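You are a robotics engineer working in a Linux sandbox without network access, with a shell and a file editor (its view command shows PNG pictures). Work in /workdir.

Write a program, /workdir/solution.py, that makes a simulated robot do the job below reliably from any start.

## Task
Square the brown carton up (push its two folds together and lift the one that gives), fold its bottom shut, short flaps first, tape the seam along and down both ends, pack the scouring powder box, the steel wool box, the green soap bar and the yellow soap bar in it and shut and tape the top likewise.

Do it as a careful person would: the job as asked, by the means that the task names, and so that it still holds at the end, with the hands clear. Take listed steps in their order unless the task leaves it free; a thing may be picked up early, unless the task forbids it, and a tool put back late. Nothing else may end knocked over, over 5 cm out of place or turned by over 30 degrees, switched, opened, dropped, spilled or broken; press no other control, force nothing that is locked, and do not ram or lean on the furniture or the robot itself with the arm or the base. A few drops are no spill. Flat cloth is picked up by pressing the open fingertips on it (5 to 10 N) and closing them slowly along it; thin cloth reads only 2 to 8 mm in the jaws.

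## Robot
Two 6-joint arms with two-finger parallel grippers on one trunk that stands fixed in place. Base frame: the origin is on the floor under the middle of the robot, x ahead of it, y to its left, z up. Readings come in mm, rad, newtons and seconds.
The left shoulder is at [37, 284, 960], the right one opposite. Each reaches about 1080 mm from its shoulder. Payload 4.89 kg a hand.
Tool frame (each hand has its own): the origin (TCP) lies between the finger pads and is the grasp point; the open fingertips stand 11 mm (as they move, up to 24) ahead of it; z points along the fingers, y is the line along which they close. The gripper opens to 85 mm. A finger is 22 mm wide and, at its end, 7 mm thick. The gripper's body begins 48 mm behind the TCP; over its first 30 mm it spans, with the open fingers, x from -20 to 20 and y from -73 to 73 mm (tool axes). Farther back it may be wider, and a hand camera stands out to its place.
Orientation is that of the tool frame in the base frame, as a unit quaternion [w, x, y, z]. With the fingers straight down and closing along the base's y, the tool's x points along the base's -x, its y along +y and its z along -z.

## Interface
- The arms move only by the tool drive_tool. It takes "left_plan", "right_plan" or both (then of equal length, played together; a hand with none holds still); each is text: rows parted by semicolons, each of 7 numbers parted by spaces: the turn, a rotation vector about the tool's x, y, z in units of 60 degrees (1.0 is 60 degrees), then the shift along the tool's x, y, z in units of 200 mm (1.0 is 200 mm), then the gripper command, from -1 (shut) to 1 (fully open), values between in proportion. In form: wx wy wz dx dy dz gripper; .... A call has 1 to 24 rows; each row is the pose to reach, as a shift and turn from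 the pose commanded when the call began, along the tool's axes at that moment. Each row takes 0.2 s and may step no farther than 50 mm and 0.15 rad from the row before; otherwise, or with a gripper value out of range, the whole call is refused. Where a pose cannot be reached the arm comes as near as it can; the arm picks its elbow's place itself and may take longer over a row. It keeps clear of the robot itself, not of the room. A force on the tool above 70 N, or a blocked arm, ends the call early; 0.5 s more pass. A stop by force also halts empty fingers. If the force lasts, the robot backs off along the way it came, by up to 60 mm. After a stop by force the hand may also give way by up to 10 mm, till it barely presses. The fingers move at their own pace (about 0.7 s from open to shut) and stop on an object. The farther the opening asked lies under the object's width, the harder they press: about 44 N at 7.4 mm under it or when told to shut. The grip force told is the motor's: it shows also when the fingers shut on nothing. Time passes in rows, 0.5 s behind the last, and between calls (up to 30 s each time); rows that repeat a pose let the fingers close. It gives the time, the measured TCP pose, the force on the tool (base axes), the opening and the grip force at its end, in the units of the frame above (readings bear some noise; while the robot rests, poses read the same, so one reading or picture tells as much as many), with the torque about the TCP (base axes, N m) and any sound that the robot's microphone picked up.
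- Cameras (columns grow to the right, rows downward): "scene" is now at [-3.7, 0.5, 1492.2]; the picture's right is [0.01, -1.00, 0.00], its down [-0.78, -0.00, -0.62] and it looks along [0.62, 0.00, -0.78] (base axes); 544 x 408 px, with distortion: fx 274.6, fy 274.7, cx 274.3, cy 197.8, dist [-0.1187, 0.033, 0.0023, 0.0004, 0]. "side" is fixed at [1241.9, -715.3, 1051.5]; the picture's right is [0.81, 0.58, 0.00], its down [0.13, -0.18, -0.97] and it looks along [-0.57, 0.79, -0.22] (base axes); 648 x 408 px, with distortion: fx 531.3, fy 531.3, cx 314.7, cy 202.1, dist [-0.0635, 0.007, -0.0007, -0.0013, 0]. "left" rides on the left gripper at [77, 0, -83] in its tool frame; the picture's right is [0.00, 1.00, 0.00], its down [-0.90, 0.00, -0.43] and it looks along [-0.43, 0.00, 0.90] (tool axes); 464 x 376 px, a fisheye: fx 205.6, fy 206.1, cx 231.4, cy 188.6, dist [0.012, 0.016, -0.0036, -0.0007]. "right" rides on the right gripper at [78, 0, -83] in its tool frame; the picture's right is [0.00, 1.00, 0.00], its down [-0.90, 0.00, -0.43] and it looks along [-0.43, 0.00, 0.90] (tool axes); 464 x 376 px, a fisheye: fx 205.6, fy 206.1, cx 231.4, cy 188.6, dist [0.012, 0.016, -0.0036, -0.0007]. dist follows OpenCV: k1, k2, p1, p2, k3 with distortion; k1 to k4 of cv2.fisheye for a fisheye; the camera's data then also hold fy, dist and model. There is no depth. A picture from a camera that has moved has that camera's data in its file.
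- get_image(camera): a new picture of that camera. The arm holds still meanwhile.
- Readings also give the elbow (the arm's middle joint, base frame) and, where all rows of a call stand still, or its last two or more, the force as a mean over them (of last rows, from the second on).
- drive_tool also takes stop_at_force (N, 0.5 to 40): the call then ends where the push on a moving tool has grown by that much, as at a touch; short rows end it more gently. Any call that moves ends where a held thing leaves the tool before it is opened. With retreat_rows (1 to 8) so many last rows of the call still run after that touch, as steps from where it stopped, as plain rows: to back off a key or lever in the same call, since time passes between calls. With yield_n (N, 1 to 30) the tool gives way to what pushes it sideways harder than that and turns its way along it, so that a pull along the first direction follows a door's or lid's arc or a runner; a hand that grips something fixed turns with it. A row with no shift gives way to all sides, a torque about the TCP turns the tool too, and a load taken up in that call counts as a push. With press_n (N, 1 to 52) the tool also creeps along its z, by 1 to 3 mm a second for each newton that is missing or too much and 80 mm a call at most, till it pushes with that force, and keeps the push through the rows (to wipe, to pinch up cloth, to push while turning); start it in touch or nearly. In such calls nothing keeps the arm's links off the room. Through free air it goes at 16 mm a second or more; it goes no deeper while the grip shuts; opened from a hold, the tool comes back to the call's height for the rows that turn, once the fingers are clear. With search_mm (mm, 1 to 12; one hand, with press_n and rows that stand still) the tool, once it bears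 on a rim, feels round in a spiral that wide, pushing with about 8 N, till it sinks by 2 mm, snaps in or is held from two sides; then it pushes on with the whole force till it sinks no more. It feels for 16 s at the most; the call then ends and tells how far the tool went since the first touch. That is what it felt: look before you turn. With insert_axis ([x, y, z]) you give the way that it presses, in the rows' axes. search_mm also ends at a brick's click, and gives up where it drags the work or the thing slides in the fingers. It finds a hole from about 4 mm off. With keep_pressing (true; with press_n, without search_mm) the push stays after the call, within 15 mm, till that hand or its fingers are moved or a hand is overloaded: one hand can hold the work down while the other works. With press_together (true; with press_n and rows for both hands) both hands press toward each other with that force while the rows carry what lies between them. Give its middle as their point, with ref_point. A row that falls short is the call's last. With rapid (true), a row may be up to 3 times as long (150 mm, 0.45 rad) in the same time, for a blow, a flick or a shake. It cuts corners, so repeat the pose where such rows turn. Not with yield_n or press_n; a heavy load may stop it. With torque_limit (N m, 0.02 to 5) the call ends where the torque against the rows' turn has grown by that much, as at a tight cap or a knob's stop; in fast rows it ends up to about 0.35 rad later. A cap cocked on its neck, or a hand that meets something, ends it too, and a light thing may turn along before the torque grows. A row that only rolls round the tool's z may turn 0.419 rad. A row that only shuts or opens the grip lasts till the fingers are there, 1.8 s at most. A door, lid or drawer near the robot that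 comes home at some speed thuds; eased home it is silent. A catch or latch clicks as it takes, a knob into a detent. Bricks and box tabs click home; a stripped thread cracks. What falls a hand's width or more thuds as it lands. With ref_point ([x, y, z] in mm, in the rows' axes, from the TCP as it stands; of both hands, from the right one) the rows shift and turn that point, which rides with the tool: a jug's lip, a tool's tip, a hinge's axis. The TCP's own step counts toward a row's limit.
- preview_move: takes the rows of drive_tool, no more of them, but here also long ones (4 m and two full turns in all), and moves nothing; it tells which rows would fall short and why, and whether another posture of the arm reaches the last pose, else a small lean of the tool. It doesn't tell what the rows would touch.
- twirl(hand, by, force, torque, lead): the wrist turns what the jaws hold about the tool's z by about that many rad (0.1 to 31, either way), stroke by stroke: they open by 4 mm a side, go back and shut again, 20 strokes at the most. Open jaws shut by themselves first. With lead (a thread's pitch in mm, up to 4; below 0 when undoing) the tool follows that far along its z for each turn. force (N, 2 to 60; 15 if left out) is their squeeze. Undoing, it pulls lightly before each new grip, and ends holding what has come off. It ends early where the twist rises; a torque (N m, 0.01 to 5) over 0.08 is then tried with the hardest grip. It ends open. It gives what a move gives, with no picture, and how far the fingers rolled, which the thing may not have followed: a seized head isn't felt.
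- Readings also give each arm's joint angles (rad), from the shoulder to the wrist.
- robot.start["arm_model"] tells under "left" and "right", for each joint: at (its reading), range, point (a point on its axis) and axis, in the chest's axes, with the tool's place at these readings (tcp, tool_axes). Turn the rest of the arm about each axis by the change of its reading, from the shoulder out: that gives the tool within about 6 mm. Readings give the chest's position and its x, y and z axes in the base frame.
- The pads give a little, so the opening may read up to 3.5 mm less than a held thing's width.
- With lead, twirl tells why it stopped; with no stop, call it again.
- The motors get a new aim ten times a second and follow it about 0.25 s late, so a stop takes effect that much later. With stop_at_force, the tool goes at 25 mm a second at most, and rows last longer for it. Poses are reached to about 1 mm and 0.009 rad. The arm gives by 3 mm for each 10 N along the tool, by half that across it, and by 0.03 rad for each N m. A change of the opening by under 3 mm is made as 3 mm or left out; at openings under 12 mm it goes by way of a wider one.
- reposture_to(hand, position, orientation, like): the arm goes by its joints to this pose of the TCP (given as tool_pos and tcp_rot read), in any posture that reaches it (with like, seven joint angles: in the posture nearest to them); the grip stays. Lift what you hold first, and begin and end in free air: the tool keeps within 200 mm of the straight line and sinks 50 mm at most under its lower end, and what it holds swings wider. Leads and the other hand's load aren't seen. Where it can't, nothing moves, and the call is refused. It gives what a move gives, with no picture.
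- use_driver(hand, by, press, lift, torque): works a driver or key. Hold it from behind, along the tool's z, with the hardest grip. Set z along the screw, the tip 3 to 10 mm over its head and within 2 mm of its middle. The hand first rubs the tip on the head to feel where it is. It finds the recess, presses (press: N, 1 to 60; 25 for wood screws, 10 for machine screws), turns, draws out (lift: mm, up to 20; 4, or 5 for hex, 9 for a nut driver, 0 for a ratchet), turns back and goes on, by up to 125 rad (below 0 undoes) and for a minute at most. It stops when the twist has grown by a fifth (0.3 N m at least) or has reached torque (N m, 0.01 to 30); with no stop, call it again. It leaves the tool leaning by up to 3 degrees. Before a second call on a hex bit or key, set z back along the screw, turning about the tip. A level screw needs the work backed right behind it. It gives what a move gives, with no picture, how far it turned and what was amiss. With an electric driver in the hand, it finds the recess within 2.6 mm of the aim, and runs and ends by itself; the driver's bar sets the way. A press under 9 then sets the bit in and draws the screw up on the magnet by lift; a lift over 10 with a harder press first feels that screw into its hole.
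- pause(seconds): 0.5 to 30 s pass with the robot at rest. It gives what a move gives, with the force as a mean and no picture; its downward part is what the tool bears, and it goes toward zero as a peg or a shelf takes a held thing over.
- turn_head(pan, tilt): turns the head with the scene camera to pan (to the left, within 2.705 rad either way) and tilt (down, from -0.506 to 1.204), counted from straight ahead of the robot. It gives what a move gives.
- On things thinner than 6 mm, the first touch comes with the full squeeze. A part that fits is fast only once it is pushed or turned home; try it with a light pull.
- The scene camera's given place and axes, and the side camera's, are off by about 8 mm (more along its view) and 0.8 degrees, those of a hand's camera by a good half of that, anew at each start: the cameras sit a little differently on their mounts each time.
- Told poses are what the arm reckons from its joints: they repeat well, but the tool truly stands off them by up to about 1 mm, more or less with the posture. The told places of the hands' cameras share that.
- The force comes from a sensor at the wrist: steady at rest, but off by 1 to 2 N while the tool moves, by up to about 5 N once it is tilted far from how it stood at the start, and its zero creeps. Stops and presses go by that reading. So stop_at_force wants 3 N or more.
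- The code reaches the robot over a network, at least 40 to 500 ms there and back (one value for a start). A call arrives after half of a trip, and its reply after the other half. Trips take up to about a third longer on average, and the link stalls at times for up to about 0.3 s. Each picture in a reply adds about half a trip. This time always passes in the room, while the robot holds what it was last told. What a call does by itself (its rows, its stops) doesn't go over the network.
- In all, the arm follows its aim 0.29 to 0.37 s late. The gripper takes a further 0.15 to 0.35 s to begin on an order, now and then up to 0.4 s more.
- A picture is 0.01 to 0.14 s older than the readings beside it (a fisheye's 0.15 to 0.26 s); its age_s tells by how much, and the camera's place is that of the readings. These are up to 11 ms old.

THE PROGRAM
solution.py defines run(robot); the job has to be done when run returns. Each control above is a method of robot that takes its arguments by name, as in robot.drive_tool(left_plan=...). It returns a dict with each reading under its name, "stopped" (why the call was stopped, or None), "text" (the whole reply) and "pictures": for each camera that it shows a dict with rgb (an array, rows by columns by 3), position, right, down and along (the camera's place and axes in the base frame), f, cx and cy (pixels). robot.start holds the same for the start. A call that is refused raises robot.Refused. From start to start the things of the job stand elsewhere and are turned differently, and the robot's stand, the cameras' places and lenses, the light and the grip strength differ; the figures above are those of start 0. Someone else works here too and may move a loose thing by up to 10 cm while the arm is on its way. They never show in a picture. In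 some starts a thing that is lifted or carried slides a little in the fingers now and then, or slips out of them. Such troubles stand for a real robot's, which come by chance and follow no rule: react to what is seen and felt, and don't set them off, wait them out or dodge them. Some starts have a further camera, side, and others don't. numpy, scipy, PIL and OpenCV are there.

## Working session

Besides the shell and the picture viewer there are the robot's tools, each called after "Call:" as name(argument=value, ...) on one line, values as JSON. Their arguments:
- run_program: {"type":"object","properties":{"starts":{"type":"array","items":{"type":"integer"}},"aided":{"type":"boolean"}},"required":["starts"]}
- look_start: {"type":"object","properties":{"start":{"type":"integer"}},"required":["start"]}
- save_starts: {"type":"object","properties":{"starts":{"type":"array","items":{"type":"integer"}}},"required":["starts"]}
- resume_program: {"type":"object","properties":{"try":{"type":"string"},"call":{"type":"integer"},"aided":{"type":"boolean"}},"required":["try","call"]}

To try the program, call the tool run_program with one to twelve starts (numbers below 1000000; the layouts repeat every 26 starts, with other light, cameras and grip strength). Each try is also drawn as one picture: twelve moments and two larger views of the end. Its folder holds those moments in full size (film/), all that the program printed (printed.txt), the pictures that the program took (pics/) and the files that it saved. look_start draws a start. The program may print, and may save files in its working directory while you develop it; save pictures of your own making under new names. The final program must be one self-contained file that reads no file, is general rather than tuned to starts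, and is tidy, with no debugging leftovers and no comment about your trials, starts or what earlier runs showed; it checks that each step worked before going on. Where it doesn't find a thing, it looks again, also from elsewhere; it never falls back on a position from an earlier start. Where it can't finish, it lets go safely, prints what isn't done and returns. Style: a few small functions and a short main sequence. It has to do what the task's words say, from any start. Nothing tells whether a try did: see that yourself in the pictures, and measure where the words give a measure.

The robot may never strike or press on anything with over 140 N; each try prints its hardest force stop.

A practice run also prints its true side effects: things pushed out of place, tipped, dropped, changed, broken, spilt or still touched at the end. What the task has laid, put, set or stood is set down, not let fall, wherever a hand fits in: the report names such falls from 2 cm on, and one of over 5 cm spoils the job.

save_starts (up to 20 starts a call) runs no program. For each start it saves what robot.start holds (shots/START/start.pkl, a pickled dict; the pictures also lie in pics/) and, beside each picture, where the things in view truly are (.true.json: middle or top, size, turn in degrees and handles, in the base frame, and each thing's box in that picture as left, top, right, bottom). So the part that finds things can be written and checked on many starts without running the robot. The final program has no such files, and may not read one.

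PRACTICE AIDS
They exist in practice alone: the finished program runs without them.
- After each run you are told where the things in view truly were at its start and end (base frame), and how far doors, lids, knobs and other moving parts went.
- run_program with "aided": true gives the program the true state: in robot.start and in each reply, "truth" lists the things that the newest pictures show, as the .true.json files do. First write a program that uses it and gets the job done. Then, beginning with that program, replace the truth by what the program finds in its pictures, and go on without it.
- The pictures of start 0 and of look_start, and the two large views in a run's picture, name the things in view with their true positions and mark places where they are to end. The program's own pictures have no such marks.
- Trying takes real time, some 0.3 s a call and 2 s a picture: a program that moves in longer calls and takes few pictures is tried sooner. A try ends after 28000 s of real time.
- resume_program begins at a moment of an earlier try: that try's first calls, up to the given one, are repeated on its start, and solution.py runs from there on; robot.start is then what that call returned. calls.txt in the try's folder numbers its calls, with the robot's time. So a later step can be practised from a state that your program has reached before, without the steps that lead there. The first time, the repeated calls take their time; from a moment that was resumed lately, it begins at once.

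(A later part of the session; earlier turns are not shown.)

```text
truly, at the end (base frame, mm): brown carton middle [698.0, -235.0, 799.0], turned 155.0 degrees; scouring powder box middle [772.0, -186.0, 773.0], turned -115.0 degrees; brown carton inside top [731.0, -166.0, 755.0], turned 155.0 degrees; steel wool box middle [678.0, -144.0, 772.0], turned 65.0 degrees; green soap bar middle [773.0, -189.0, 807.0], turned -116.0 degrees; yellow soap bar middle [684.0, -145.0, 805.0], turned 65.0 degrees; brown carton front top flap middle [715.0, -201.0, 850.0], turned to 90.1 degrees (shut 90.0, open 0.0); brown carton right top flap middle [664.0, -134.0, 846.0], turned to 90.0 degrees (shut 90.0, open 0.0); brown carton right wall middle [629.0, -118.0, 799.0], turned to 89.3 degrees (shut 90.0, open 0.0)
truly, parts that move: brown carton back bottom flap turns from 90 (shut) to 0 (open) degrees: 0 at the start, -0.4 to 90.4 on the way, 90 at the end; brown carton front bottom flap turns from 90 (shut) to 0 (open) degrees: 0 at the start, 0 to 90.3 on the way, 90 at the end; brown carton left bottom flap turns from 90 (shut) to 0 (open) degrees: 0 at the start, 0 to 97 on the way, 89.7 at the end; brown carton right bottom flap turns from 90 (shut) to 0 (open) degrees: -0 at the start, -0.5 to 92.3 on the way, 89.7 at the end; brown carton back wall turns from 90 (shut) to 0 (open) degrees: 178 at the start, 45 to 178 on the way, 90.7 at the end; brown carton left wall turns from 90 (shut) to 0 (open) degrees: 2 at the start, 2 to 135 on the way, 89.3 at the end; brown carton right wall turns from 90 (shut) to 0 (open) degrees: 2 at the start, 2 to 135 on the way, 89.3 at the end; brown carton back top flap turns from 90 (shut) to 0 (open) degrees: 0 at the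 start, -1 to 90.4 on the way, 90.3 at the end
The carton is packed and taped shut.

start 141: the program ran to its end; ended at 584 s after 198 calls; force stops 0; side effects: none; picture: runs/082_start141/film.png
truly, at the start (base frame, mm): brown carton middle [717.0, 66.0, 733.0], turned 2.0 degrees; scouring powder box middle [410.0, 181.0, 754.0], turned -5.0 degrees; brown carton inside top [718.0, 21.0, 809.0], turned 2.0 degrees; steel wool box middle [510.0, 174.0, 753.0], turned -1.0 degrees; green soap bar middle [401.0, 58.0, 750.0], turned -2.0 degrees; yellow soap bar middle [501.0, 51.0, 750.0], turned -7.0 degrees; carton leaflet middle [866.0, 407.0, 864.0], turned 2.0 degrees; checked towel middle [505.0, 469.0, 756.0], its own corners [[415.0, 510.0, 732.0], [514.0, 459.0, 732.0], [606.0, 426.0, 732.0], [479.0, 554.0, 732.0]], 23% lying open; brown carton left top flap middle [680.0, 150.0, 739.0], turned to 0.0 degrees (shut 90.0, open 0.0); brown carton left bottom flap middle [684.0, -20.0, 739.0], turned to 0.0 degrees (shut 90.0, open 0.0); brown carton front top flap middle [715.0, 154.0, 733.0], turned to 0.0 degrees (shut 90.0, open 0.0); brown carton front bottom flap middle [720.0, -23.0, 733.0], turned to 0.0 degrees (shut 90.0, open 0.0); brown carton back top flap middle [865.0, 159.0, 742.0], turned to 0.0 degrees (shut 90.0, open 0.0); brown carton back bottom flap middle [869.0, -19.0, 742.0], turned to 0.0 degrees (shut 90.0, open 0.0); brown carton left wall middle [682.0, 65.0, 739.0], turned to 2.0 degrees (shut 90.0, open 0.0); blue tray middle [456.0, 116.0, 737.0], turned -4.0 degrees
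truly, at the end (base frame, mm): brown carton middle [665.0, -40.0, 857.0], turned -30.0 degrees; scouring powder box middle [410.0, 181.0, 754.0], turned -5.0 degrees; brown carton inside top [704.0, 27.0, 902.0], turned -30.0 degrees; steel wool box middle [510.0, 174.0, 753.0], turned -1.0 degrees; green soap bar middle [401.0, 58.0, 750.0], turned -2.0 degrees; yellow soap bar middle [501.0, 51.0, 750.0], turned -7.0 degrees; checked towel middle [505.0, 469.0, 756.0], its own corners [[415.0, 510.0, 732.0], [514.0, 459.0, 732.0], [606.0, 426.0, 732.0], [479.0, 554.0, 732.0]], 23% lying open; brown carton left wall middle [609.0, 82.0, 857.0], turned to 88.5 degrees (shut 90.0, open 0.0); brown carton left bottom flap middle [641.0, 62.0, 904.0], turned to 90.0 degrees (shut 90.0, open 0.0); blue tray middle [456.0, 116.0, 737.0], turned -4.0 degrees; brown carton back bottom flap middle [726.0, 58.0, 908.0], turned to 90.3 degrees (shut 90.0, open 0.0); brown carton left top flap middle [609.0, 82.0, 772.0], turned to -0.0 degrees (shut 90.0, open 0.0)
truly, parts that move: brown carton left top flap turns from 90 (shut) to 0 (open) degrees: 0 at the start, 0 to 0 on the way, -0 at the end; brown carton left bottom flap turns from 90 (shut) to 0 (open) degrees: 0 at the start, 0 to 97.6 on the way, 90 at the end; brown carton front top flap turns from 90 (shut) to 0 (open) degrees: 0 at the start, 0 to 3.1 on the way, 1.7 at the end; brown carton front bottom flap turns from 90 (shut) to 0 (open) degrees: 0 at the start, 0 to 90.3 on the way, 90.2 at the end; brown carton back top flap turns from 90 (shut) to 0 (open) degrees: 0 at the start, -1.2 to 1.4 on the way, 0.1 at the end; brown carton back bottom flap turns from 90 (shut) to 0 (open) degrees: 0 at the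 start, 0 to 90.4 on the way, 90.3 at the end; brown carton left wall turns from 90 (shut) to 0 (open) degrees: 2 at the start, 2 to 135 on the way, 88.5 at the end; brown carton back wall turns from 90 (shut) to 0 (open) degrees: 178 at the start, 45 to 178 on the way, 91.5 at the end
Trying again, since no tape comes off the roll.
Stopped, since there is no free way for the right arm. Not done: tape the bottom; put the tape gun down; turn the carton upright; pack the scouring powder box; pack the steel wool box; pack the green soap bar; pack the yellow soap bar; bring the tape gun in reach again; fold the top flaps; shut the top; tape the top; put the tape gun down again; slide the tape gun back; clear the hands
```

View /workdir/runs/082_start141/film.png

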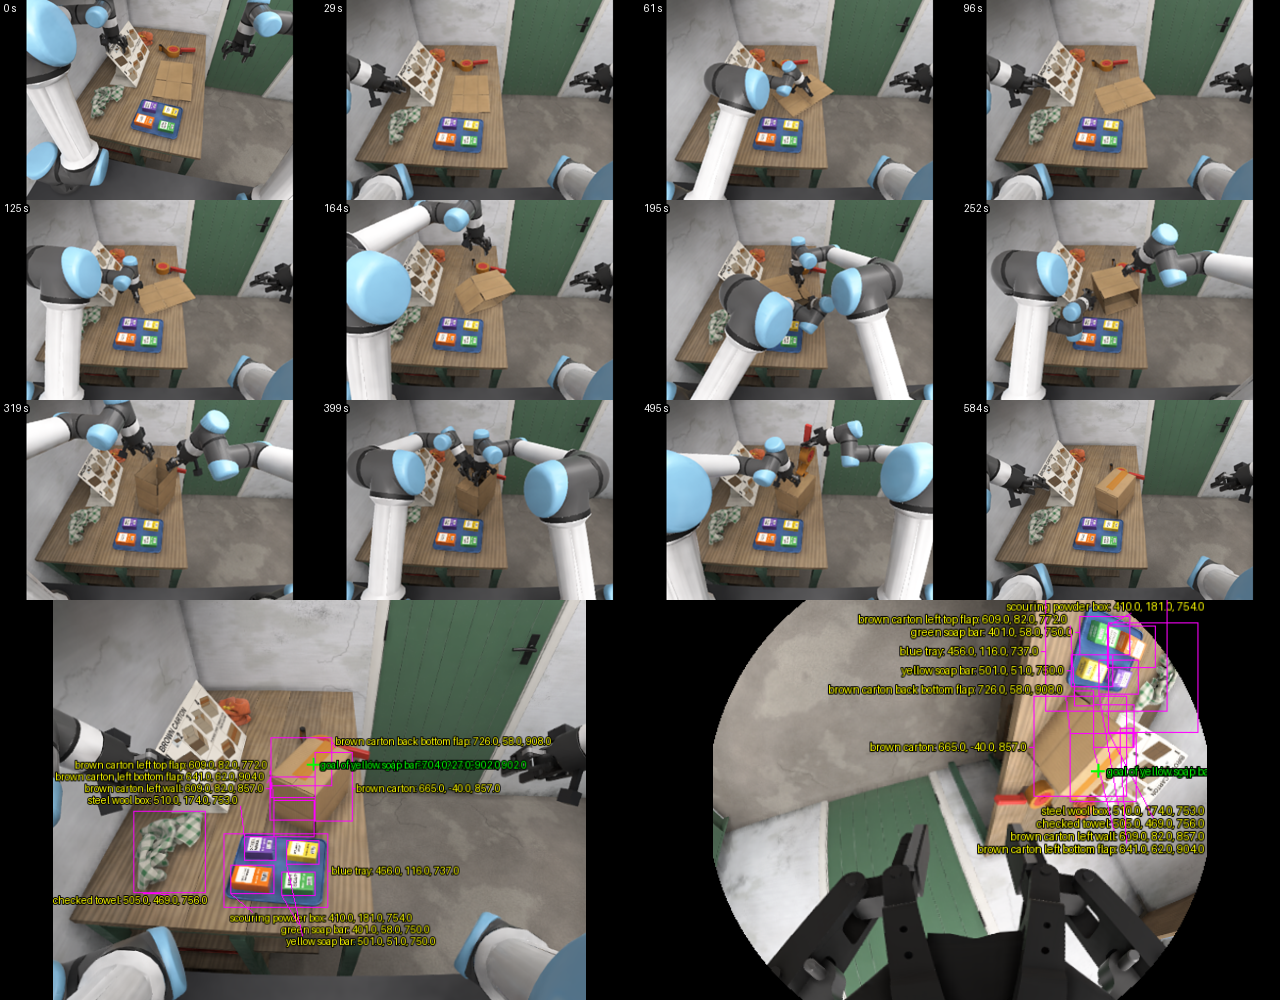

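```bash
cd /workdir && cat src/j_seal.py src/j_gun.py && tail -n 32 runs/082_start141/calls.txt | cut -c1-200 && ls runs/082_start141/pics | tail -20
```

```text
# ---------------------------------------------------------------- folding and taping


def rim_frame(bot):
    """The frame of the carton's upper rim, with x pointing away from the robot."""
    frame = bot.frame('carton')
    return level(*frame[:3, 3] + 50.5 * Z, (yaw_of(frame) + 90) % 180 - 90)


def push_flap(bot, side, outward, start, opening):
    """Folds a long flap from outside and stays on it."""
    rim = rim_frame(bot)
    take_stances(bot, rim @ shift(25 * outward), {side: folding(outward, 0, 55, opening)})
    beats = [{side: folding(outward, angle, 55, opening)} for angle in np.linspace(start, 96, 10)]
    play(bot, rim, beats, pace=8, hold=2)


def fold_flaps(bot):
    """Folds the short flaps and holds them down while the first long flap is folded over them."""
    locate_carton(bot)
    rim = rim_frame(bot)
    take_stances(bot, rim, folding_short_flaps(-25), up=65)
    play_freely(bot, rim, [folding_short_flaps(-25)])
    play(bot, rim, [folding_short_flaps(angle) for angle in np.linspace(-10, 97, 16)], hold=2)
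    if (bot.tool(L) - bot.aim[L])[2, 3] > 14:
        raise Trouble('the short flap does not fold down')
    step_over = [hooking_flap(angle, reach) for angle, reach in ((70, 40), (45, 40), (45, 63), (62, 65), (78, 67))]
    play(bot, rim, [{R: stance} for stance in (*step_over, spanning_flaps(-7))], pace=8)
    bot.back_off(L)
    take_stances(bot, rim @ shift(-45, 0, 20), {L: pinching_flap(0)})
    play_freely(bot, rim, [{L: pinching_flap(0), R: spanning_flaps(-7)}])
    if not 1 < bot.grip(L, 0) < 8:
        raise Trouble('the long flap is not between the fingers')
    play_freely(bot, rim, [{L: pinching_flap(angle)} for angle in range(5, 56, 5)], force=18)
    bot.grip(L, 40)
    bot.move({L: rim @ shift(-50, 0, 10) @ pinching_flap(40)[0]})
    push_flap(bot, L, Y, 10, 60)
    bot.holding_down.add(L)
    bot.rise(R, 100)


def hold_flaps(bot, stance, depth):
    """The left hand presses the long flaps down in a stance; where it stands otherwise, it steps over."""
    rim, (above, opening) = rim_frame(bot), stance(55)
    if not close(bot.aim[L], rim @ stance(0)[0], 25, 10):
        bot.rise(L, 30)
        bot.move({L: rim @ shift(8 * Y) @ above}, {L: opening})
    play(bot, rim, [{L: stance(-depth)}], pace=12, hold=1)
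    bot.holding_down.add(L)


def shut_flaps(bot, extent):
    """Folds the second long flap; the left hand then holds both long flaps down."""
    rim = rim_frame(bot)
    play(bot, rim, [{L: folding(Y, 100, 55, 60)}])
    push_flap(bot, R, -Y, 0, 40)
    hold_flaps(bot, straddling_seam, 4)
    bot.back_off(R)
    bot.note('carton', bot.frame('carton'), [extent])


def roll(bot, poses, way, force, give):
    """Rolls the gun through poses, pressed along a way with a force; it gives by so many mm a newton."""
    bot.move({R: shift(-8 * way) @ poses[0]}, pace=15, hold=3)
    free, width, depth, bot.sounds = bot.force(R), bot.width(R), -3, ''
    for T in poses:
        for _ in range(8):
            bot.move({R: shift(depth * way) @ T}, pace=12, hold=2)
            bearable = np.interp(bot.width(R) - width, [0.6, 1.2, 3], [1, 0.7, 0.5])  # less as the jaws get pried
            lack = bearable * force + 0.3 * bot.failures - (free - bot.force(R)) @ way
            depth += give * lack
            if lack < 0.15 * force:
                break
        if lack > 0.4 * force:
            raise Trouble('the roller does not bear on the carton')
    if not bot.failures and bot.sounds.count('rip') < 0.5 * len(poses):
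        raise Trouble('no tape comes off the roll')
    return depth


def check_tape(bot):
    """Looks whether tape, whose colour or gloss differs from the card's beside it, covers the seam."""
    lanes = at(rim_frame(bot), [[(x, y, 2) for x in range(-95, 96, 10)] for y in (-12, 12, -38, 38)])
    for pictures, share in views(bot, [L], lanes.mean((0, 1)), 300):
        seam, beside = np.stack([picture.colours(lanes) + 0.01 for picture in pictures], 1).reshape(2, 2, -1, 20, 3)
        covered = abs(np.log(seam.sum(0) / beside.sum(0))) > 0.08
        if covered.any((0, 2)).mean() > 0.85 * share:
            return
    raise Trouble('the tape does not cover the seam')


def tape_seam(bot):
    """Lays one strip up the far end, along the seam and down the near end, and cuts it there."""
    def gun(*places):
        return [rim @ rolling(*place)[0] @ inv(GRASP) @ grasp for place in places]

    locate_carton(bot)
    rim, grasp = rim_frame(bot), GRASP
    take_gun(bot)
    hold_flaps(bot, straddling_seam, 7)
    bot.travel(R, *gun((150, -43, 93)))
    grasp = gun_in_hand(bot)
    depth = roll(bot, gun(*[(132, z, 93) for z in (-43, -31, -19, -7)]), -rim[:3, 0], 5.5, 1)
    rim = rim @ shift(np.clip(18 - depth, -8, 8) * X)
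    bot.move({R: gun((126, 3, 93), (127, 15, 93), (118, 21, 93))}, pace=8)
    roll(bot, gun(*[(x, 14, 90) for x in (104, 82, 60)]), -Z, 8, 0.4)
    hold_flaps(bot, beside_seam, 6)
    roll(bot, gun(*[(x, 14, np.interp(x, [-104, 60], [50, 90])) for x in np.linspace(60, -104, 6)]), -Z, 8, 0.4)
    bot.move({R: gun((-112, 15, 50), (-125, 15, 40), (-132, 3, 30))}, pace=20)
    depth = roll(bot, gun(*[(-128, z, 25) for z in (-7, -19, -31, -42)]), rim[:3, 0], 5.5, 0.8)
    for pitch in (40, 48, 52, 56, 60):
        if not bot.sounds.endswith('snap'):
            bot.move({R: gun((depth - 129, -39, pitch))}, pace=6)
    bot.move({R: gun((-170, -30, 54))}, pace=15)
    bot.holding_down.clear()
    bot.back_off(L)
    check_tape(bot)


# ---------------------------------------------------------------- taking things up, and handling the tape gun


def take(bot, side, name, grasp, widths, squeeze, spheres):
    """Lowers a hand onto a thing, grips it across one of its widths and lifts it."""
    frame = bot.frame(name)
    play_freely(bot, frame, [{side: (grasp, None)}])
    if not any(abs(bot.grip(side, width - squeeze) - width) < 5 and bot.squeezes(side) for width in widths):
        raise Trouble(f'the {name} is not between the fingers')
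    if not bot.squeezes(side, 6):
        bot.grip(side, bot.opening[side] - 3.1)
    bot.loads[side] = Load(name, frame, grasp, spheres)
    del bot.solids[name]
    bot.move({side: shift(50 * Z) @ bot.aim[side]}, pace=10)


def put_back(bot, side):
    """Sets what a hand holds down in its frame."""
    name, frame, grasp, _ = bot.loads[side]
    bot.travel(side, shift(40 * Z) @ frame @ grasp)
    bot.move({side: shift(-10 * Z) @ frame @ grasp}, stop_at_force=8)
    del bot.loads[side]
    bot.grip(side, bot.width(side) + 25)
    bot.back_off(side)
    bot.note(name, frame)


def pickup_margins(bot, frames, grasps):
    return least([ease(bot, R, shift(up * Z) @ frames @ grasps, 85, ['gun']) for up in (0, 50)])


def move_fallen_gun(bot, grasp, goal, spheres=()):
    take_stances(bot, bot.frame('gun'), {R: (grasp, 85)}, up=50)
    take(bot, R, 'gun', grasp, GUN_WIDTHS, 22, spheres)
    bot.loads[R] = bot.loads[R]._replace(frame=goal)
    put_back(bot, R)


def tow_gun(bot, grasps):
    """Tows a fallen gun by its handle or its roller to where it is nearer or freer for one of the grasps."""
    fallen = bot.frame('gun')
    places = np.array([shift(80 * way) @ fallen for way in RING])
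    goal = places[least([pickup_margins(bot, places[:, None], grasps).max(1),
                         *stand_margins(bot, places, GUN, GUN[-1], ['gun'])]).argmax()]
    holds = inv(fallen) @ [level(x, y, max(z, bot.table + 30), yaw_of(fallen)) @ attitude
                           for x, y, z in at(fallen, TOW_POINTS) for attitude in TOW_ATTITUDES]
    move_fallen_gun(bot, holds[least([pickup_margins(bot, frame, holds) for frame in (fallen, goal)]).argmax()], goal)


def roll_gun_over(bot):
    """Gives a fallen gun a quarter turn: from lying plate up onto its edge, or from there onto its plate."""
    fallen = bot.frame('gun')
    if fallen[2, 2] < -0.5:
        grasps, leaned = PLATE_GRASPS, turn(Y, 12) @ turn(X, -96)
    else:
        grasps, leaned = ROLL_GRASPS, turn(X, -58 * fallen[2, 1]) @ inv(level(*fallen[:3, 3], yaw_of(fallen))) @ fallen
    margins = pickup_margins(bot, fallen, grasps)
    if margins.max() < -10:
        return tow_gun(bot, grasps)
    grasp = grasps[np.argmax(np.minimum(margins, 15) - 20 * ((fallen + leaned) @ grasps)[:, 2, 2])]
    move_fallen_gun(bot, grasp, laying_place(bot, [grounded(leaned) @ grasp]) @ grounded(leaned), gun_load(grasp))


def look_for_fallen_gun(bot):
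    for within in (500, 150):
        *_, (pictures, _) = views(bot, [R], middle(bot, 'gun'), 300)
        score, frame = find_fallen_gun(pictures, bot.table, middle(bot, 'gun'), within)
        if score < 0.1:
            raise Trouble('the gun is not to be seen')
        bot.note('gun', frame)
    return frame


def locate_gun(bot):
    """Finds the gun anew. After a mishap it is looked for farther off and on any side, and laid on its plate."""
    for _ in range(6):
        if not bot.failures or look_for_fallen_gun(bot)[2, 2] > 0.5:
            return locate(bot, ['gun'], 300)
        roll_gun_over(bot)
    raise Trouble('the tape gun does not come to lie on its plate')


def bring_gun_in_reach(bot):
    locate_gun(bot)
    if bot.gun_home is None:
        bot.gun_home = bot.frame('gun')
    for _ in range(4):
        goal = gun_place(bot)
        if close(bot.frame('gun'), goal, 10, 5):
            return
        slide(bot, 'gun', goal, GUN_TOUCHES)
        locate(bot, ['gun'], 300)


def take_gun(bot):
    bring_gun_in_reach(bot)
    take_stances(bot, bot.frame('gun'), {R: (GRASP, 50)}, up=50)
    confirm(bot, 'gun', R)
    take_stances(bot, bot.frame('gun'), {R: (GRASP, 50)}, up=45)
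    take(bot, R, 'gun', GRASP, [22], 22, gun_load(GRASP))


def gun_in_hand(bot):
    """Where the gun sits in the fingers, as the pose of the tool in the gun's frame."""
    def grasp(slide, sag, droop):
        return inv(shift(slide, 0, sag) @ turn(Y, droop, GRASP[:3, 3])) @ GRASP

    picture = bot.look(R)
    score, numbers = best_fit([picture], lambda *numbers: [at(bot.tool(R) @ inv(grasp(*numbers)), f) for f in GUN],
                              np.zeros(3), (4, 2, 4), red, pitch=4)
    if score < 0.3:
        raise Trouble('the tape gun is not to be seen in the hand')
    return grasp(*numbers)


def put_gun_down(bot):
    if R in bot.loads:
        put_back(bot, R)
    locate_gun(bot)


def return_gun(bot):
    """Slides the tape gun back to where it lay at first, in stages that let the fingers stand wide apart on it."""
    locate_gun(bot)
    hub = at(bot.gun_home, HUB)
    goal = shift(25 * unit((SHOULDER * MIRROR[L if hub[1] > 0 else R] - hub) * (1, 1, 0))) @ bot.gun_home
    for _ in range(7):
        now = bot.frame('gun')
        if close(now, bot.gun_home, 38 + 2 * bot.failures, 25):
            return
        stage = max((between(now, goal, share) for share in (1, 0.7, 0.45)),
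                    key=lambda frame: best_touch(bot, 'gun', [now, frame], GUN_TOUCHES)[1][1])
        slide(bot, 'gun', stage, GUN_TOUCHES)
        locate(bot, ['gun'], 300)
    raise Trouble('the tape gun is not back in its place')


167 493.6 s drive_tool
168 494.8 s drive_tool
169 498.3 s drive_tool
170 500.7 s drive_tool
171 502.6 s drive_tool
172 504.2 s drive_tool
173 505.9 s drive_tool
174 508.4 s drive_tool
175 510.8 s drive_tool
176 513.3 s drive_tool
177 515.7 s drive_tool
178 518.2 s drive_tool
179 520.7 s drive_tool
180 522.7 s drive_tool
181 525.3 s drive_tool
182 527.0 s drive_tool
183 528.9 s drive_tool
184 530.8 s drive_tool
185 532.4 s drive_tool
186 534.0 s drive_tool
187 536.2 s drive_tool
188 537.5 s drive_tool
189 553.1 s drive_tool
190 554.4 s drive_tool
191 555.6 s drive_tool
192 560.1 s drive_tool
193 568.6 s drive_tool
194 571.9 s drive_tool
195 575.0 s drive_tool
196 577.2 s drive_tool
197 578.7 s drive_tool
198 583.5 s drive_tool
127_right.json
127_right.png
129_left.json
129_left.png
137_right.json
137_right.png
139_left.json
139_left.png
141_right.json
141_right.png
169_left.json
169_left.png
171_right.json
171_right.png
173_right.json
173_right.png
175_right.json
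175_right.png
183_right.json
183_right.png
```

```bash
cd /workdir && cat dev/show.py && ls runs/082_start141 runs/082_start141/film && cat mk.py && cat src/i_square.py | sed -n 1,60p
```

```text
import sys; sys.path.insert(0,'/workdir/dev')
from util import *
# usage: show.py run cols scale sel...   sel: cam:idx (idx python index or slice)
run=sys.argv[1]
if run=='last': run=sorted(glob.glob('/workdir/runs/*'))[-1]
else: run=sorted(glob.glob(f'/workdir/runs/{run}*'))[-1]
ims=[]
for s in sys.argv[4:]:
    cam,idx=s.split(':',1); crop=None
    if '@' in idx: idx,crop=idx.split('@'); crop=list(map(int,crop.split(',')))
    fs=sorted(glob.glob(f'{run}/film/*.png')) if cam=='film' else sorted(glob.glob(f'{run}/pics/*_{cam}.png'),key=lambda f:int(f.split('/')[-1].split('_')[0]))
    r=eval(f'fs[{idx}]'); r=r if isinstance(r,list) else [r]
    for f in r:
        im=np.array(Image.open(f).convert('RGB'))
        if crop: im=im[crop[1]:crop[3],crop[0]:crop[2]].copy()
        im=cv2.resize(im,None,fx=float(sys.argv[3]),fy=float(sys.argv[3]),interpolation=cv2.INTER_AREA if float(sys.argv[3])<1 else cv2.INTER_CUBIC)
        cv2.putText(im,f.split('/')[-1][:-4],(3,12),0,0.4,(0,255,255),1); ims.append(im)
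sheet(ims,int(sys.argv[2]),'/workdir/tmp/a.png')
runs/082_start141:
calls.txt
film
film.png
pics
printed.txt
solution.py

runs/082_start141/film:
00_0s.png
01_29s.png
02_61s.png
03_96s.png
04_125s.png
05_164s.png
06_195s.png
07_252s.png
08_319s.png
09_399s.png
10_495s.png
11_584s.png
#!/usr/bin/env python3
# usage: mk.py [-v] [last] [run first]
import sys,glob,base64,pickle,py_compile
a=[x for x in sys.argv[1:] if x!='-v']; last=int(a[0]) if a else 99; st=''; first=0
if len(a)>1:
    d=sorted(glob.glob(f'/workdir/runs/{a[1]}*'))[0]; first=int(a[2]); b=open(f'{d}/state_{first}.pkl','rb').read(); st=base64.b64encode(b).decode(); print('resume',d.split('/')[-1],'call',pickle.loads(b)['calls'])
s=''.join(open(f).read() for f in sorted(glob.glob('/workdir/src/*.py'))+['/workdir/dev/dbg.py','/workdir/dev/main.py'])
open('/workdir/solution.py','w').write(s+f'FIRST,LAST,STATE={first%100},{last},{st!r}\nVERBOSE[0]={"-v" in sys.argv}\n'); py_compile.compile('/workdir/solution.py',doraise=True)
# ---------------------------------------------------------------- sliding things, squaring and turning the carton


def take_stances(bot, frame, beat, up=0):
    """Takes the hands of a beat through free air to their stances, or to places above them."""
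    for side, (T, opening) in beat.items():
        bot.travel(side, shift(up * Z) @ frame @ T, opening)


def play(bot, frame, beats, **options):
    """Takes the hands through beats that are told in a frame."""
    return bot.move({side: [frame @ beat[side][0] for beat in beats] for side in beats[0]}, **options)


def play_freely(bot, frame, beats, force=6):
    """The same where the hands are to meet nothing that resists with a force."""
    play(bot, frame, beats, stop_at_force=force)
    if not all(close(bot.aim[side], frame @ T, 4, 10) for side, (T, _) in beats[-1].items()):
        raise Trouble('a hand met something where it should move freely')


def press_down(bot, side, within, depth):
    """Lowers a hand till it touches, and then by a depth more."""
    if not bot.move({side: shift(-within * Z) @ bot.aim[side]}, stop_at_force=4):
        raise Trouble(f'the {side} hand found nothing to press on')
    bot.move({side: shift(-depth * Z) @ bot.aim[side]})


def slide(bot, name, goal, touches):
    """Slides a thing over the table to a goal under two fingertips."""
    way = [between(bot.frame(name), goal, share) for share in np.linspace(0, 1, 5)]
    side, (touch, opening) = best_touch(bot, name, way, touches)
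    take_stances(bot, way[0], {side: (touch, opening)}, up=15)
    press_down(bot, side, 35, 5)
    depth = shift((bot.aim[side] - way[0] @ touch)[2, 3] * Z)
    bot.move({side: [depth @ frame @ touch for frame in way]}, pace=15)
    bot.rise(side, 20)
    bot.idle.add(side)
    bot.note(name, goal)


def lay_carton_ready(bot):
    locate(bot, ['flat carton'], 400)
    goal = squaring_place(bot)
    for _ in range(4):
        if close(bot.frame('flat carton'), goal, 10, 3):
            return
        slide(bot, 'flat carton', goal, FLAT_TOUCHES)
        locate(bot, ['flat carton'], 400)
    raise Trouble('the flat carton does not slide to its place')


def open_carton(bot):
    """Pushes the two folds together and lifts the one that gives."""
    lay_carton_ready(bot)
    frame, push = bot.frame('flat carton'), 25 + 5 * bot.failures
    start = {L: behind_fold(0, 9), R: against_fold(385, 11.5)}
    take_stances(bot, frame, start, up=22)
    play_freely(bot, frame, [start])
    play(bot, frame, [{L: behind_fold(0)}])
```

```bash
cd /workdir; cat dev/tapes.sh; ls dev
```

```text
for r in /workdir/runs/$1*; do echo ${r##*/} $(grep "^   roll\|check_tape\|gun_in_hand" $r/log.txt | sed 's/   roll //; s/ depth /:/; s/rip/r/g; s/snap/S/g; s/   check_tape/>/; s/   gun_in_hand/ || /'); done
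cshow.py
data.py
dbg.py
drift.py
dv.py
e1.py
e10.py
e11.py
e12.py
e13.py
e14.py
e15.py
e2.py
e3.py
e4.py
e5.py
e6.py
e7.py
e8.py
e9.py
ed.py
l.sh
lib0.py
lk.py
main.py
mkstate.py
peek.py
s.sh
show.py
sim.py
tapes.sh
tc.py
tg.py
tk.py
tp.py
trace.py
util.py
vf.py
vg.py
wall.py
world.py
x1.py
x2.py
x3.py
x4.py
x5.py
```

```bash
cd /workdir && dev/tapes.sh 071 | cut -c1-330; dev/tapes.sh 069 | cut -c1-330; cat dev/dbg.py dev/main.py; python dev/show.py 082_start141 2 1.3 film:10 film:11 right:-1 left:-1
```

```text
# ---- development aids (not part of the final program)
import pickle, time
np.set_printoptions(precision=1, suppress=True, linewidth=200)
TRUTH = {}
VERBOSE = [True]
class Spy:
    def __init__(self, robot):
        self.r = robot; self.start = robot.start; self.Refused = robot.Refused; self.n = 0; self.log = open('log.txt', 'w'); self.note(robot.start)
    def note(self, r):
        if 'pictures' not in r or not r['pictures']: TRUTH.clear()
        for t in r.get('truth') or []: TRUTH[t['name']] = t
    def __getattr__(self, name):
        def call(**k):
            r = getattr(self.r, name)(**k); self.n += 1; self.note(r)
            if name == 'get_image':
                pickle.dump({a: b for a, b in r.items()}, open('look_%03d_%s.pkl' % (self.n, k['camera']), 'wb'))
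                self.log.write('#%d look %s\n' % (self.n, k['camera']))
            if name == 'drive_tool':
                msg = '#%d t=%.0f' % (self.n, r['time'])
                for s in ('left', 'right'):
                    if s + '_plan' in k or np.linalg.norm(r[s + '_wrist_force']) > 5:
                        msg += ' | %s%s %s F%s w%.1f%s' % (s[0], k.get(s + '_plan', '').count(';') + 1 if s + '_plan' in k else '-', np.round(r[s + '_tool_pos']).astype(int), np.array(r[s + '_wrist_force']), r[s + '_gripper_width'], 'g%.0f' % r[s + '_gripper_force'] if r[s + '_gripper_force'] > 3 else '')
                st = r['stopped'] or ''
                msg += ' ' + ('touch' if 'was asked' in st else st[:90]) + ' ' + r.get('heard', '') + ''.join(' %s: %s' % (a[:25], str(b)[:150]) for a, b in r.items() if 'out of reach' in a)
                self.log.write(msg + '\n')
                if VERBOSE[0]: _print(msg)
            self.log.flush()
            return r
        return call
_print = print
def state(bot, cams=('side',), show=('brown carton',)):
    TRUTH.clear()
    for c in cams: bot.robot.get_image(camera=c)
    out = []
    for n, t in sorted(TRUTH.items()):
        if 'now' in t and abs(t['now']) > 0.5: out.append('%s=%.0f' % (''.join(w[:2] for w in n.split()[2:4]), t['now']))
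        elif n in show: out.append('%s %s y%s t%s' % (n[-10:], t['centre'], t['yaw'], t['tilt']))
    print('   STATE', ' '.join(out))
def floor(bot, z):
    bot.table = z; bot.solids['table'] = [(shift(0, 0, z), (200, -2000, -500), (2000, 2000, 0))]
def heading(az, tilt): return np.array([sind(tilt) * cosd(az), sind(tilt) * sind(az), -cosd(tilt)])

import base64, traceback
class NP(pickle.Pickler): pass
def xy(F): return '(%.0f %.0f %.1f)' % (F[0, 3], F[1, 3], yaw_of(F))
def true_carton():
    g = lambda n: TRUTH.get('brown carton' + n)
    f, b, l, r = (g(n) for n in ('', ' back wall', ' left wall', ' right wall'))
    cs = [np.add(p['centre'], q['centre']) / 2 for p, q in ((f, b), (l, r)) if p and q]
    return np.mean(cs, 0) if cs else None, (l or r or {}).get('now')
def angles():
    return ' '.join('%s=%.0f' % (''.join(w[:2] for w in n.split()[2:4]), t['now']) for n, t in sorted(TRUTH.items()) if 'now' in t and abs(t['now']) > 2 and 'flap' in n)
def log(*a, loud=False):
    msg = ' '.join(map(str, a)); SPY[0].log.write(msg + '\n'); SPY[0].log.flush()
    if loud or VERBOSE[0]: _print(msg)
SPY = [None]
def wrap_finder(name, f):
    def g(*a):
        sc, F = f(*a); e = ''
        t = TRUTH.get({'tray': 'blue tray', 'gun': 'red tape gun', 'flat carton': 'brown carton'}.get(name, name))
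        if t:
            D = inv(level(*t['centre'], t['yaw']) @ shift(-110 * (name == 'flat carton'), 0, 0)) @ F
            e = 'e(%.0f %.0f %.1f)' % (D[0, 3], D[1, 3], (yaw_of(D) + 45) % 90 - 45)
        log('   find', name, '%.2f' % sc, xy(F), e); return sc, F
    return g
for _n in FINDERS: FINDERS[_n] = (wrap_finder(_n, FINDERS[_n][0]),) + FINDERS[_n][1:]
_fc = find_carton
def find_carton(*a):
    r = _fc(*a); c, an = true_carton()
    if r[0] < BEST.get(SPY[0].n, -1) + 0.005: return r
    BEST[SPY[0].n] = r[0]
    pickle.dump(([(p.data, p.eye) for p in a[0]], a[1:], r, dict(TRUTH)), open('carton_%03d.pkl' % SPY[0].n, 'wb'))
    log('   carton %.2f' % r[0], r[1][:3, 3].round(), 'corner %.1f' % r[2], an, 'e', None if c is None else (r[1][:3, 3] - c).round(), angles()); return r
BEST = {}
def frozen(bot): return {**{a: b for a, b in bot.__dict__.items() if a not in ('robot', 'reply')}, 'loads': {a: tuple(b) for a, b in bot.loads.items()}}
def run(robot):
    bot = Bot(Spy(robot)); SPY[0] = bot.robot
    if STATE: bot.__dict__.update(pickle.loads(base64.b64decode(STATE))); bot.robot.n = bot.calls; bot.loads = {a: Load(*b) for a, b in bot.loads.items()}
    if STATE and not hasattr(bot, 'slip') and not all(close(bot.aim[s], bot.tool(s), 20, 5) for s in (L, R)): bot.aim = {s: bot.tool(s) for s in (L, R)}
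    for k, (name, step, *arguments) in enumerate(STEPS):
        if k < FIRST: continue
        bot.calls = bot.robot.n
        pickle.dump(frozen(bot), open('state_%d.pkl' % k, 'wb'))
        log('STEP', k, name, 'call', bot.calls, 't=%.0f' % bot.reply['time'])
        if k > LAST: return
        if hasattr(bot, 'slip'):
            def step(bot, *a, real=step):
                if not hasattr(bot, 'slip'): return real(bot, *a)
                bot.loads = {}; bot.aim = {s: bot.tool(s) for s in (L, R)}; bot.opening = {s: min(85, bot.width(s)) for s in (L, R)}
                for s in bot.holding_down: bot.aim[s] = shift(-4 * Z) @ bot.aim[s]; bot.opening[s] = 75
                bot.note('gun', level(*bot.slip, bot.table, 90)); del bot.slip; raise Trouble('slip')
        try: PERFORM(bot, step, *arguments)
        except Trouble as t:
            log('FAILED step', k, name, 'call', bot.robot.n, t, traceback.format_exc().splitlines()[-5].strip()[:100], loud=True); return
    log('ALL DONE t=%.0f' % bot.reply['time'], loud=True)
    bot.calls = bot.robot.n
    pickle.dump(frozen(bot), open('state_%d.pkl' % len(STEPS), 'wb'))
PERFORM = globals().get('perform') or (lambda bot, step, *a: step(bot, *a))

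import sys
def _wrap(name, tell):
    f = globals()[name]
    def g(*a, **k):
        r = f(*a, **k); log('  ', name, tell(r, *a)); return r
    globals()[name] = g
_wrap('roll', lambda r, bot, *a: '%s depth %.1f' % (bot.sounds, r))
_wrap('gun_in_hand', lambda r, *a: np.round(gap(r, GRASP), 1))
_wrap('best_grasp', lambda r, *a: '%s x%.0f lean%.0f' % (r[0], r[1][0, 3], np.degrees(np.arcsin(r[1][0, 2]))))
_wrap('find_good', lambda r, *a: '%.2f' % r[0])
_wrap('check_tape', lambda r, bot: bot.sounds)
_wrap('lower_good', lambda r, bot, side, name, grasp: '%.1f' % (bot.aim[side] - r @ grasp)[2, 3])
_withdraw = withdraw
def withdraw(bot):
    log('   RETRY', bot.robot.n, sys.exc_info()[1]); _withdraw(bot)
_wrap('find_fallen_gun', lambda r, *a: '%.2f %s %s %s' % (r[0], at(r[1], (0, 0, 29)).round(), Rotation.from_matrix(r[1][:3, :3]).as_euler('ZYX', degrees=True).round(), [TRUTH.get('red tape gun', {}).get(k) for k in ('centre', 'yaw', 'tilt')]))
_wrap('laying_place', lambda r, bot, poses: '%s %s' % (xy(r), np.ravel(gun_margins(bot, R, poses, r[None])).round()))bash: dev/tapes.sh: Permission denied
bash: dev/tapes.sh: Permission denied
```

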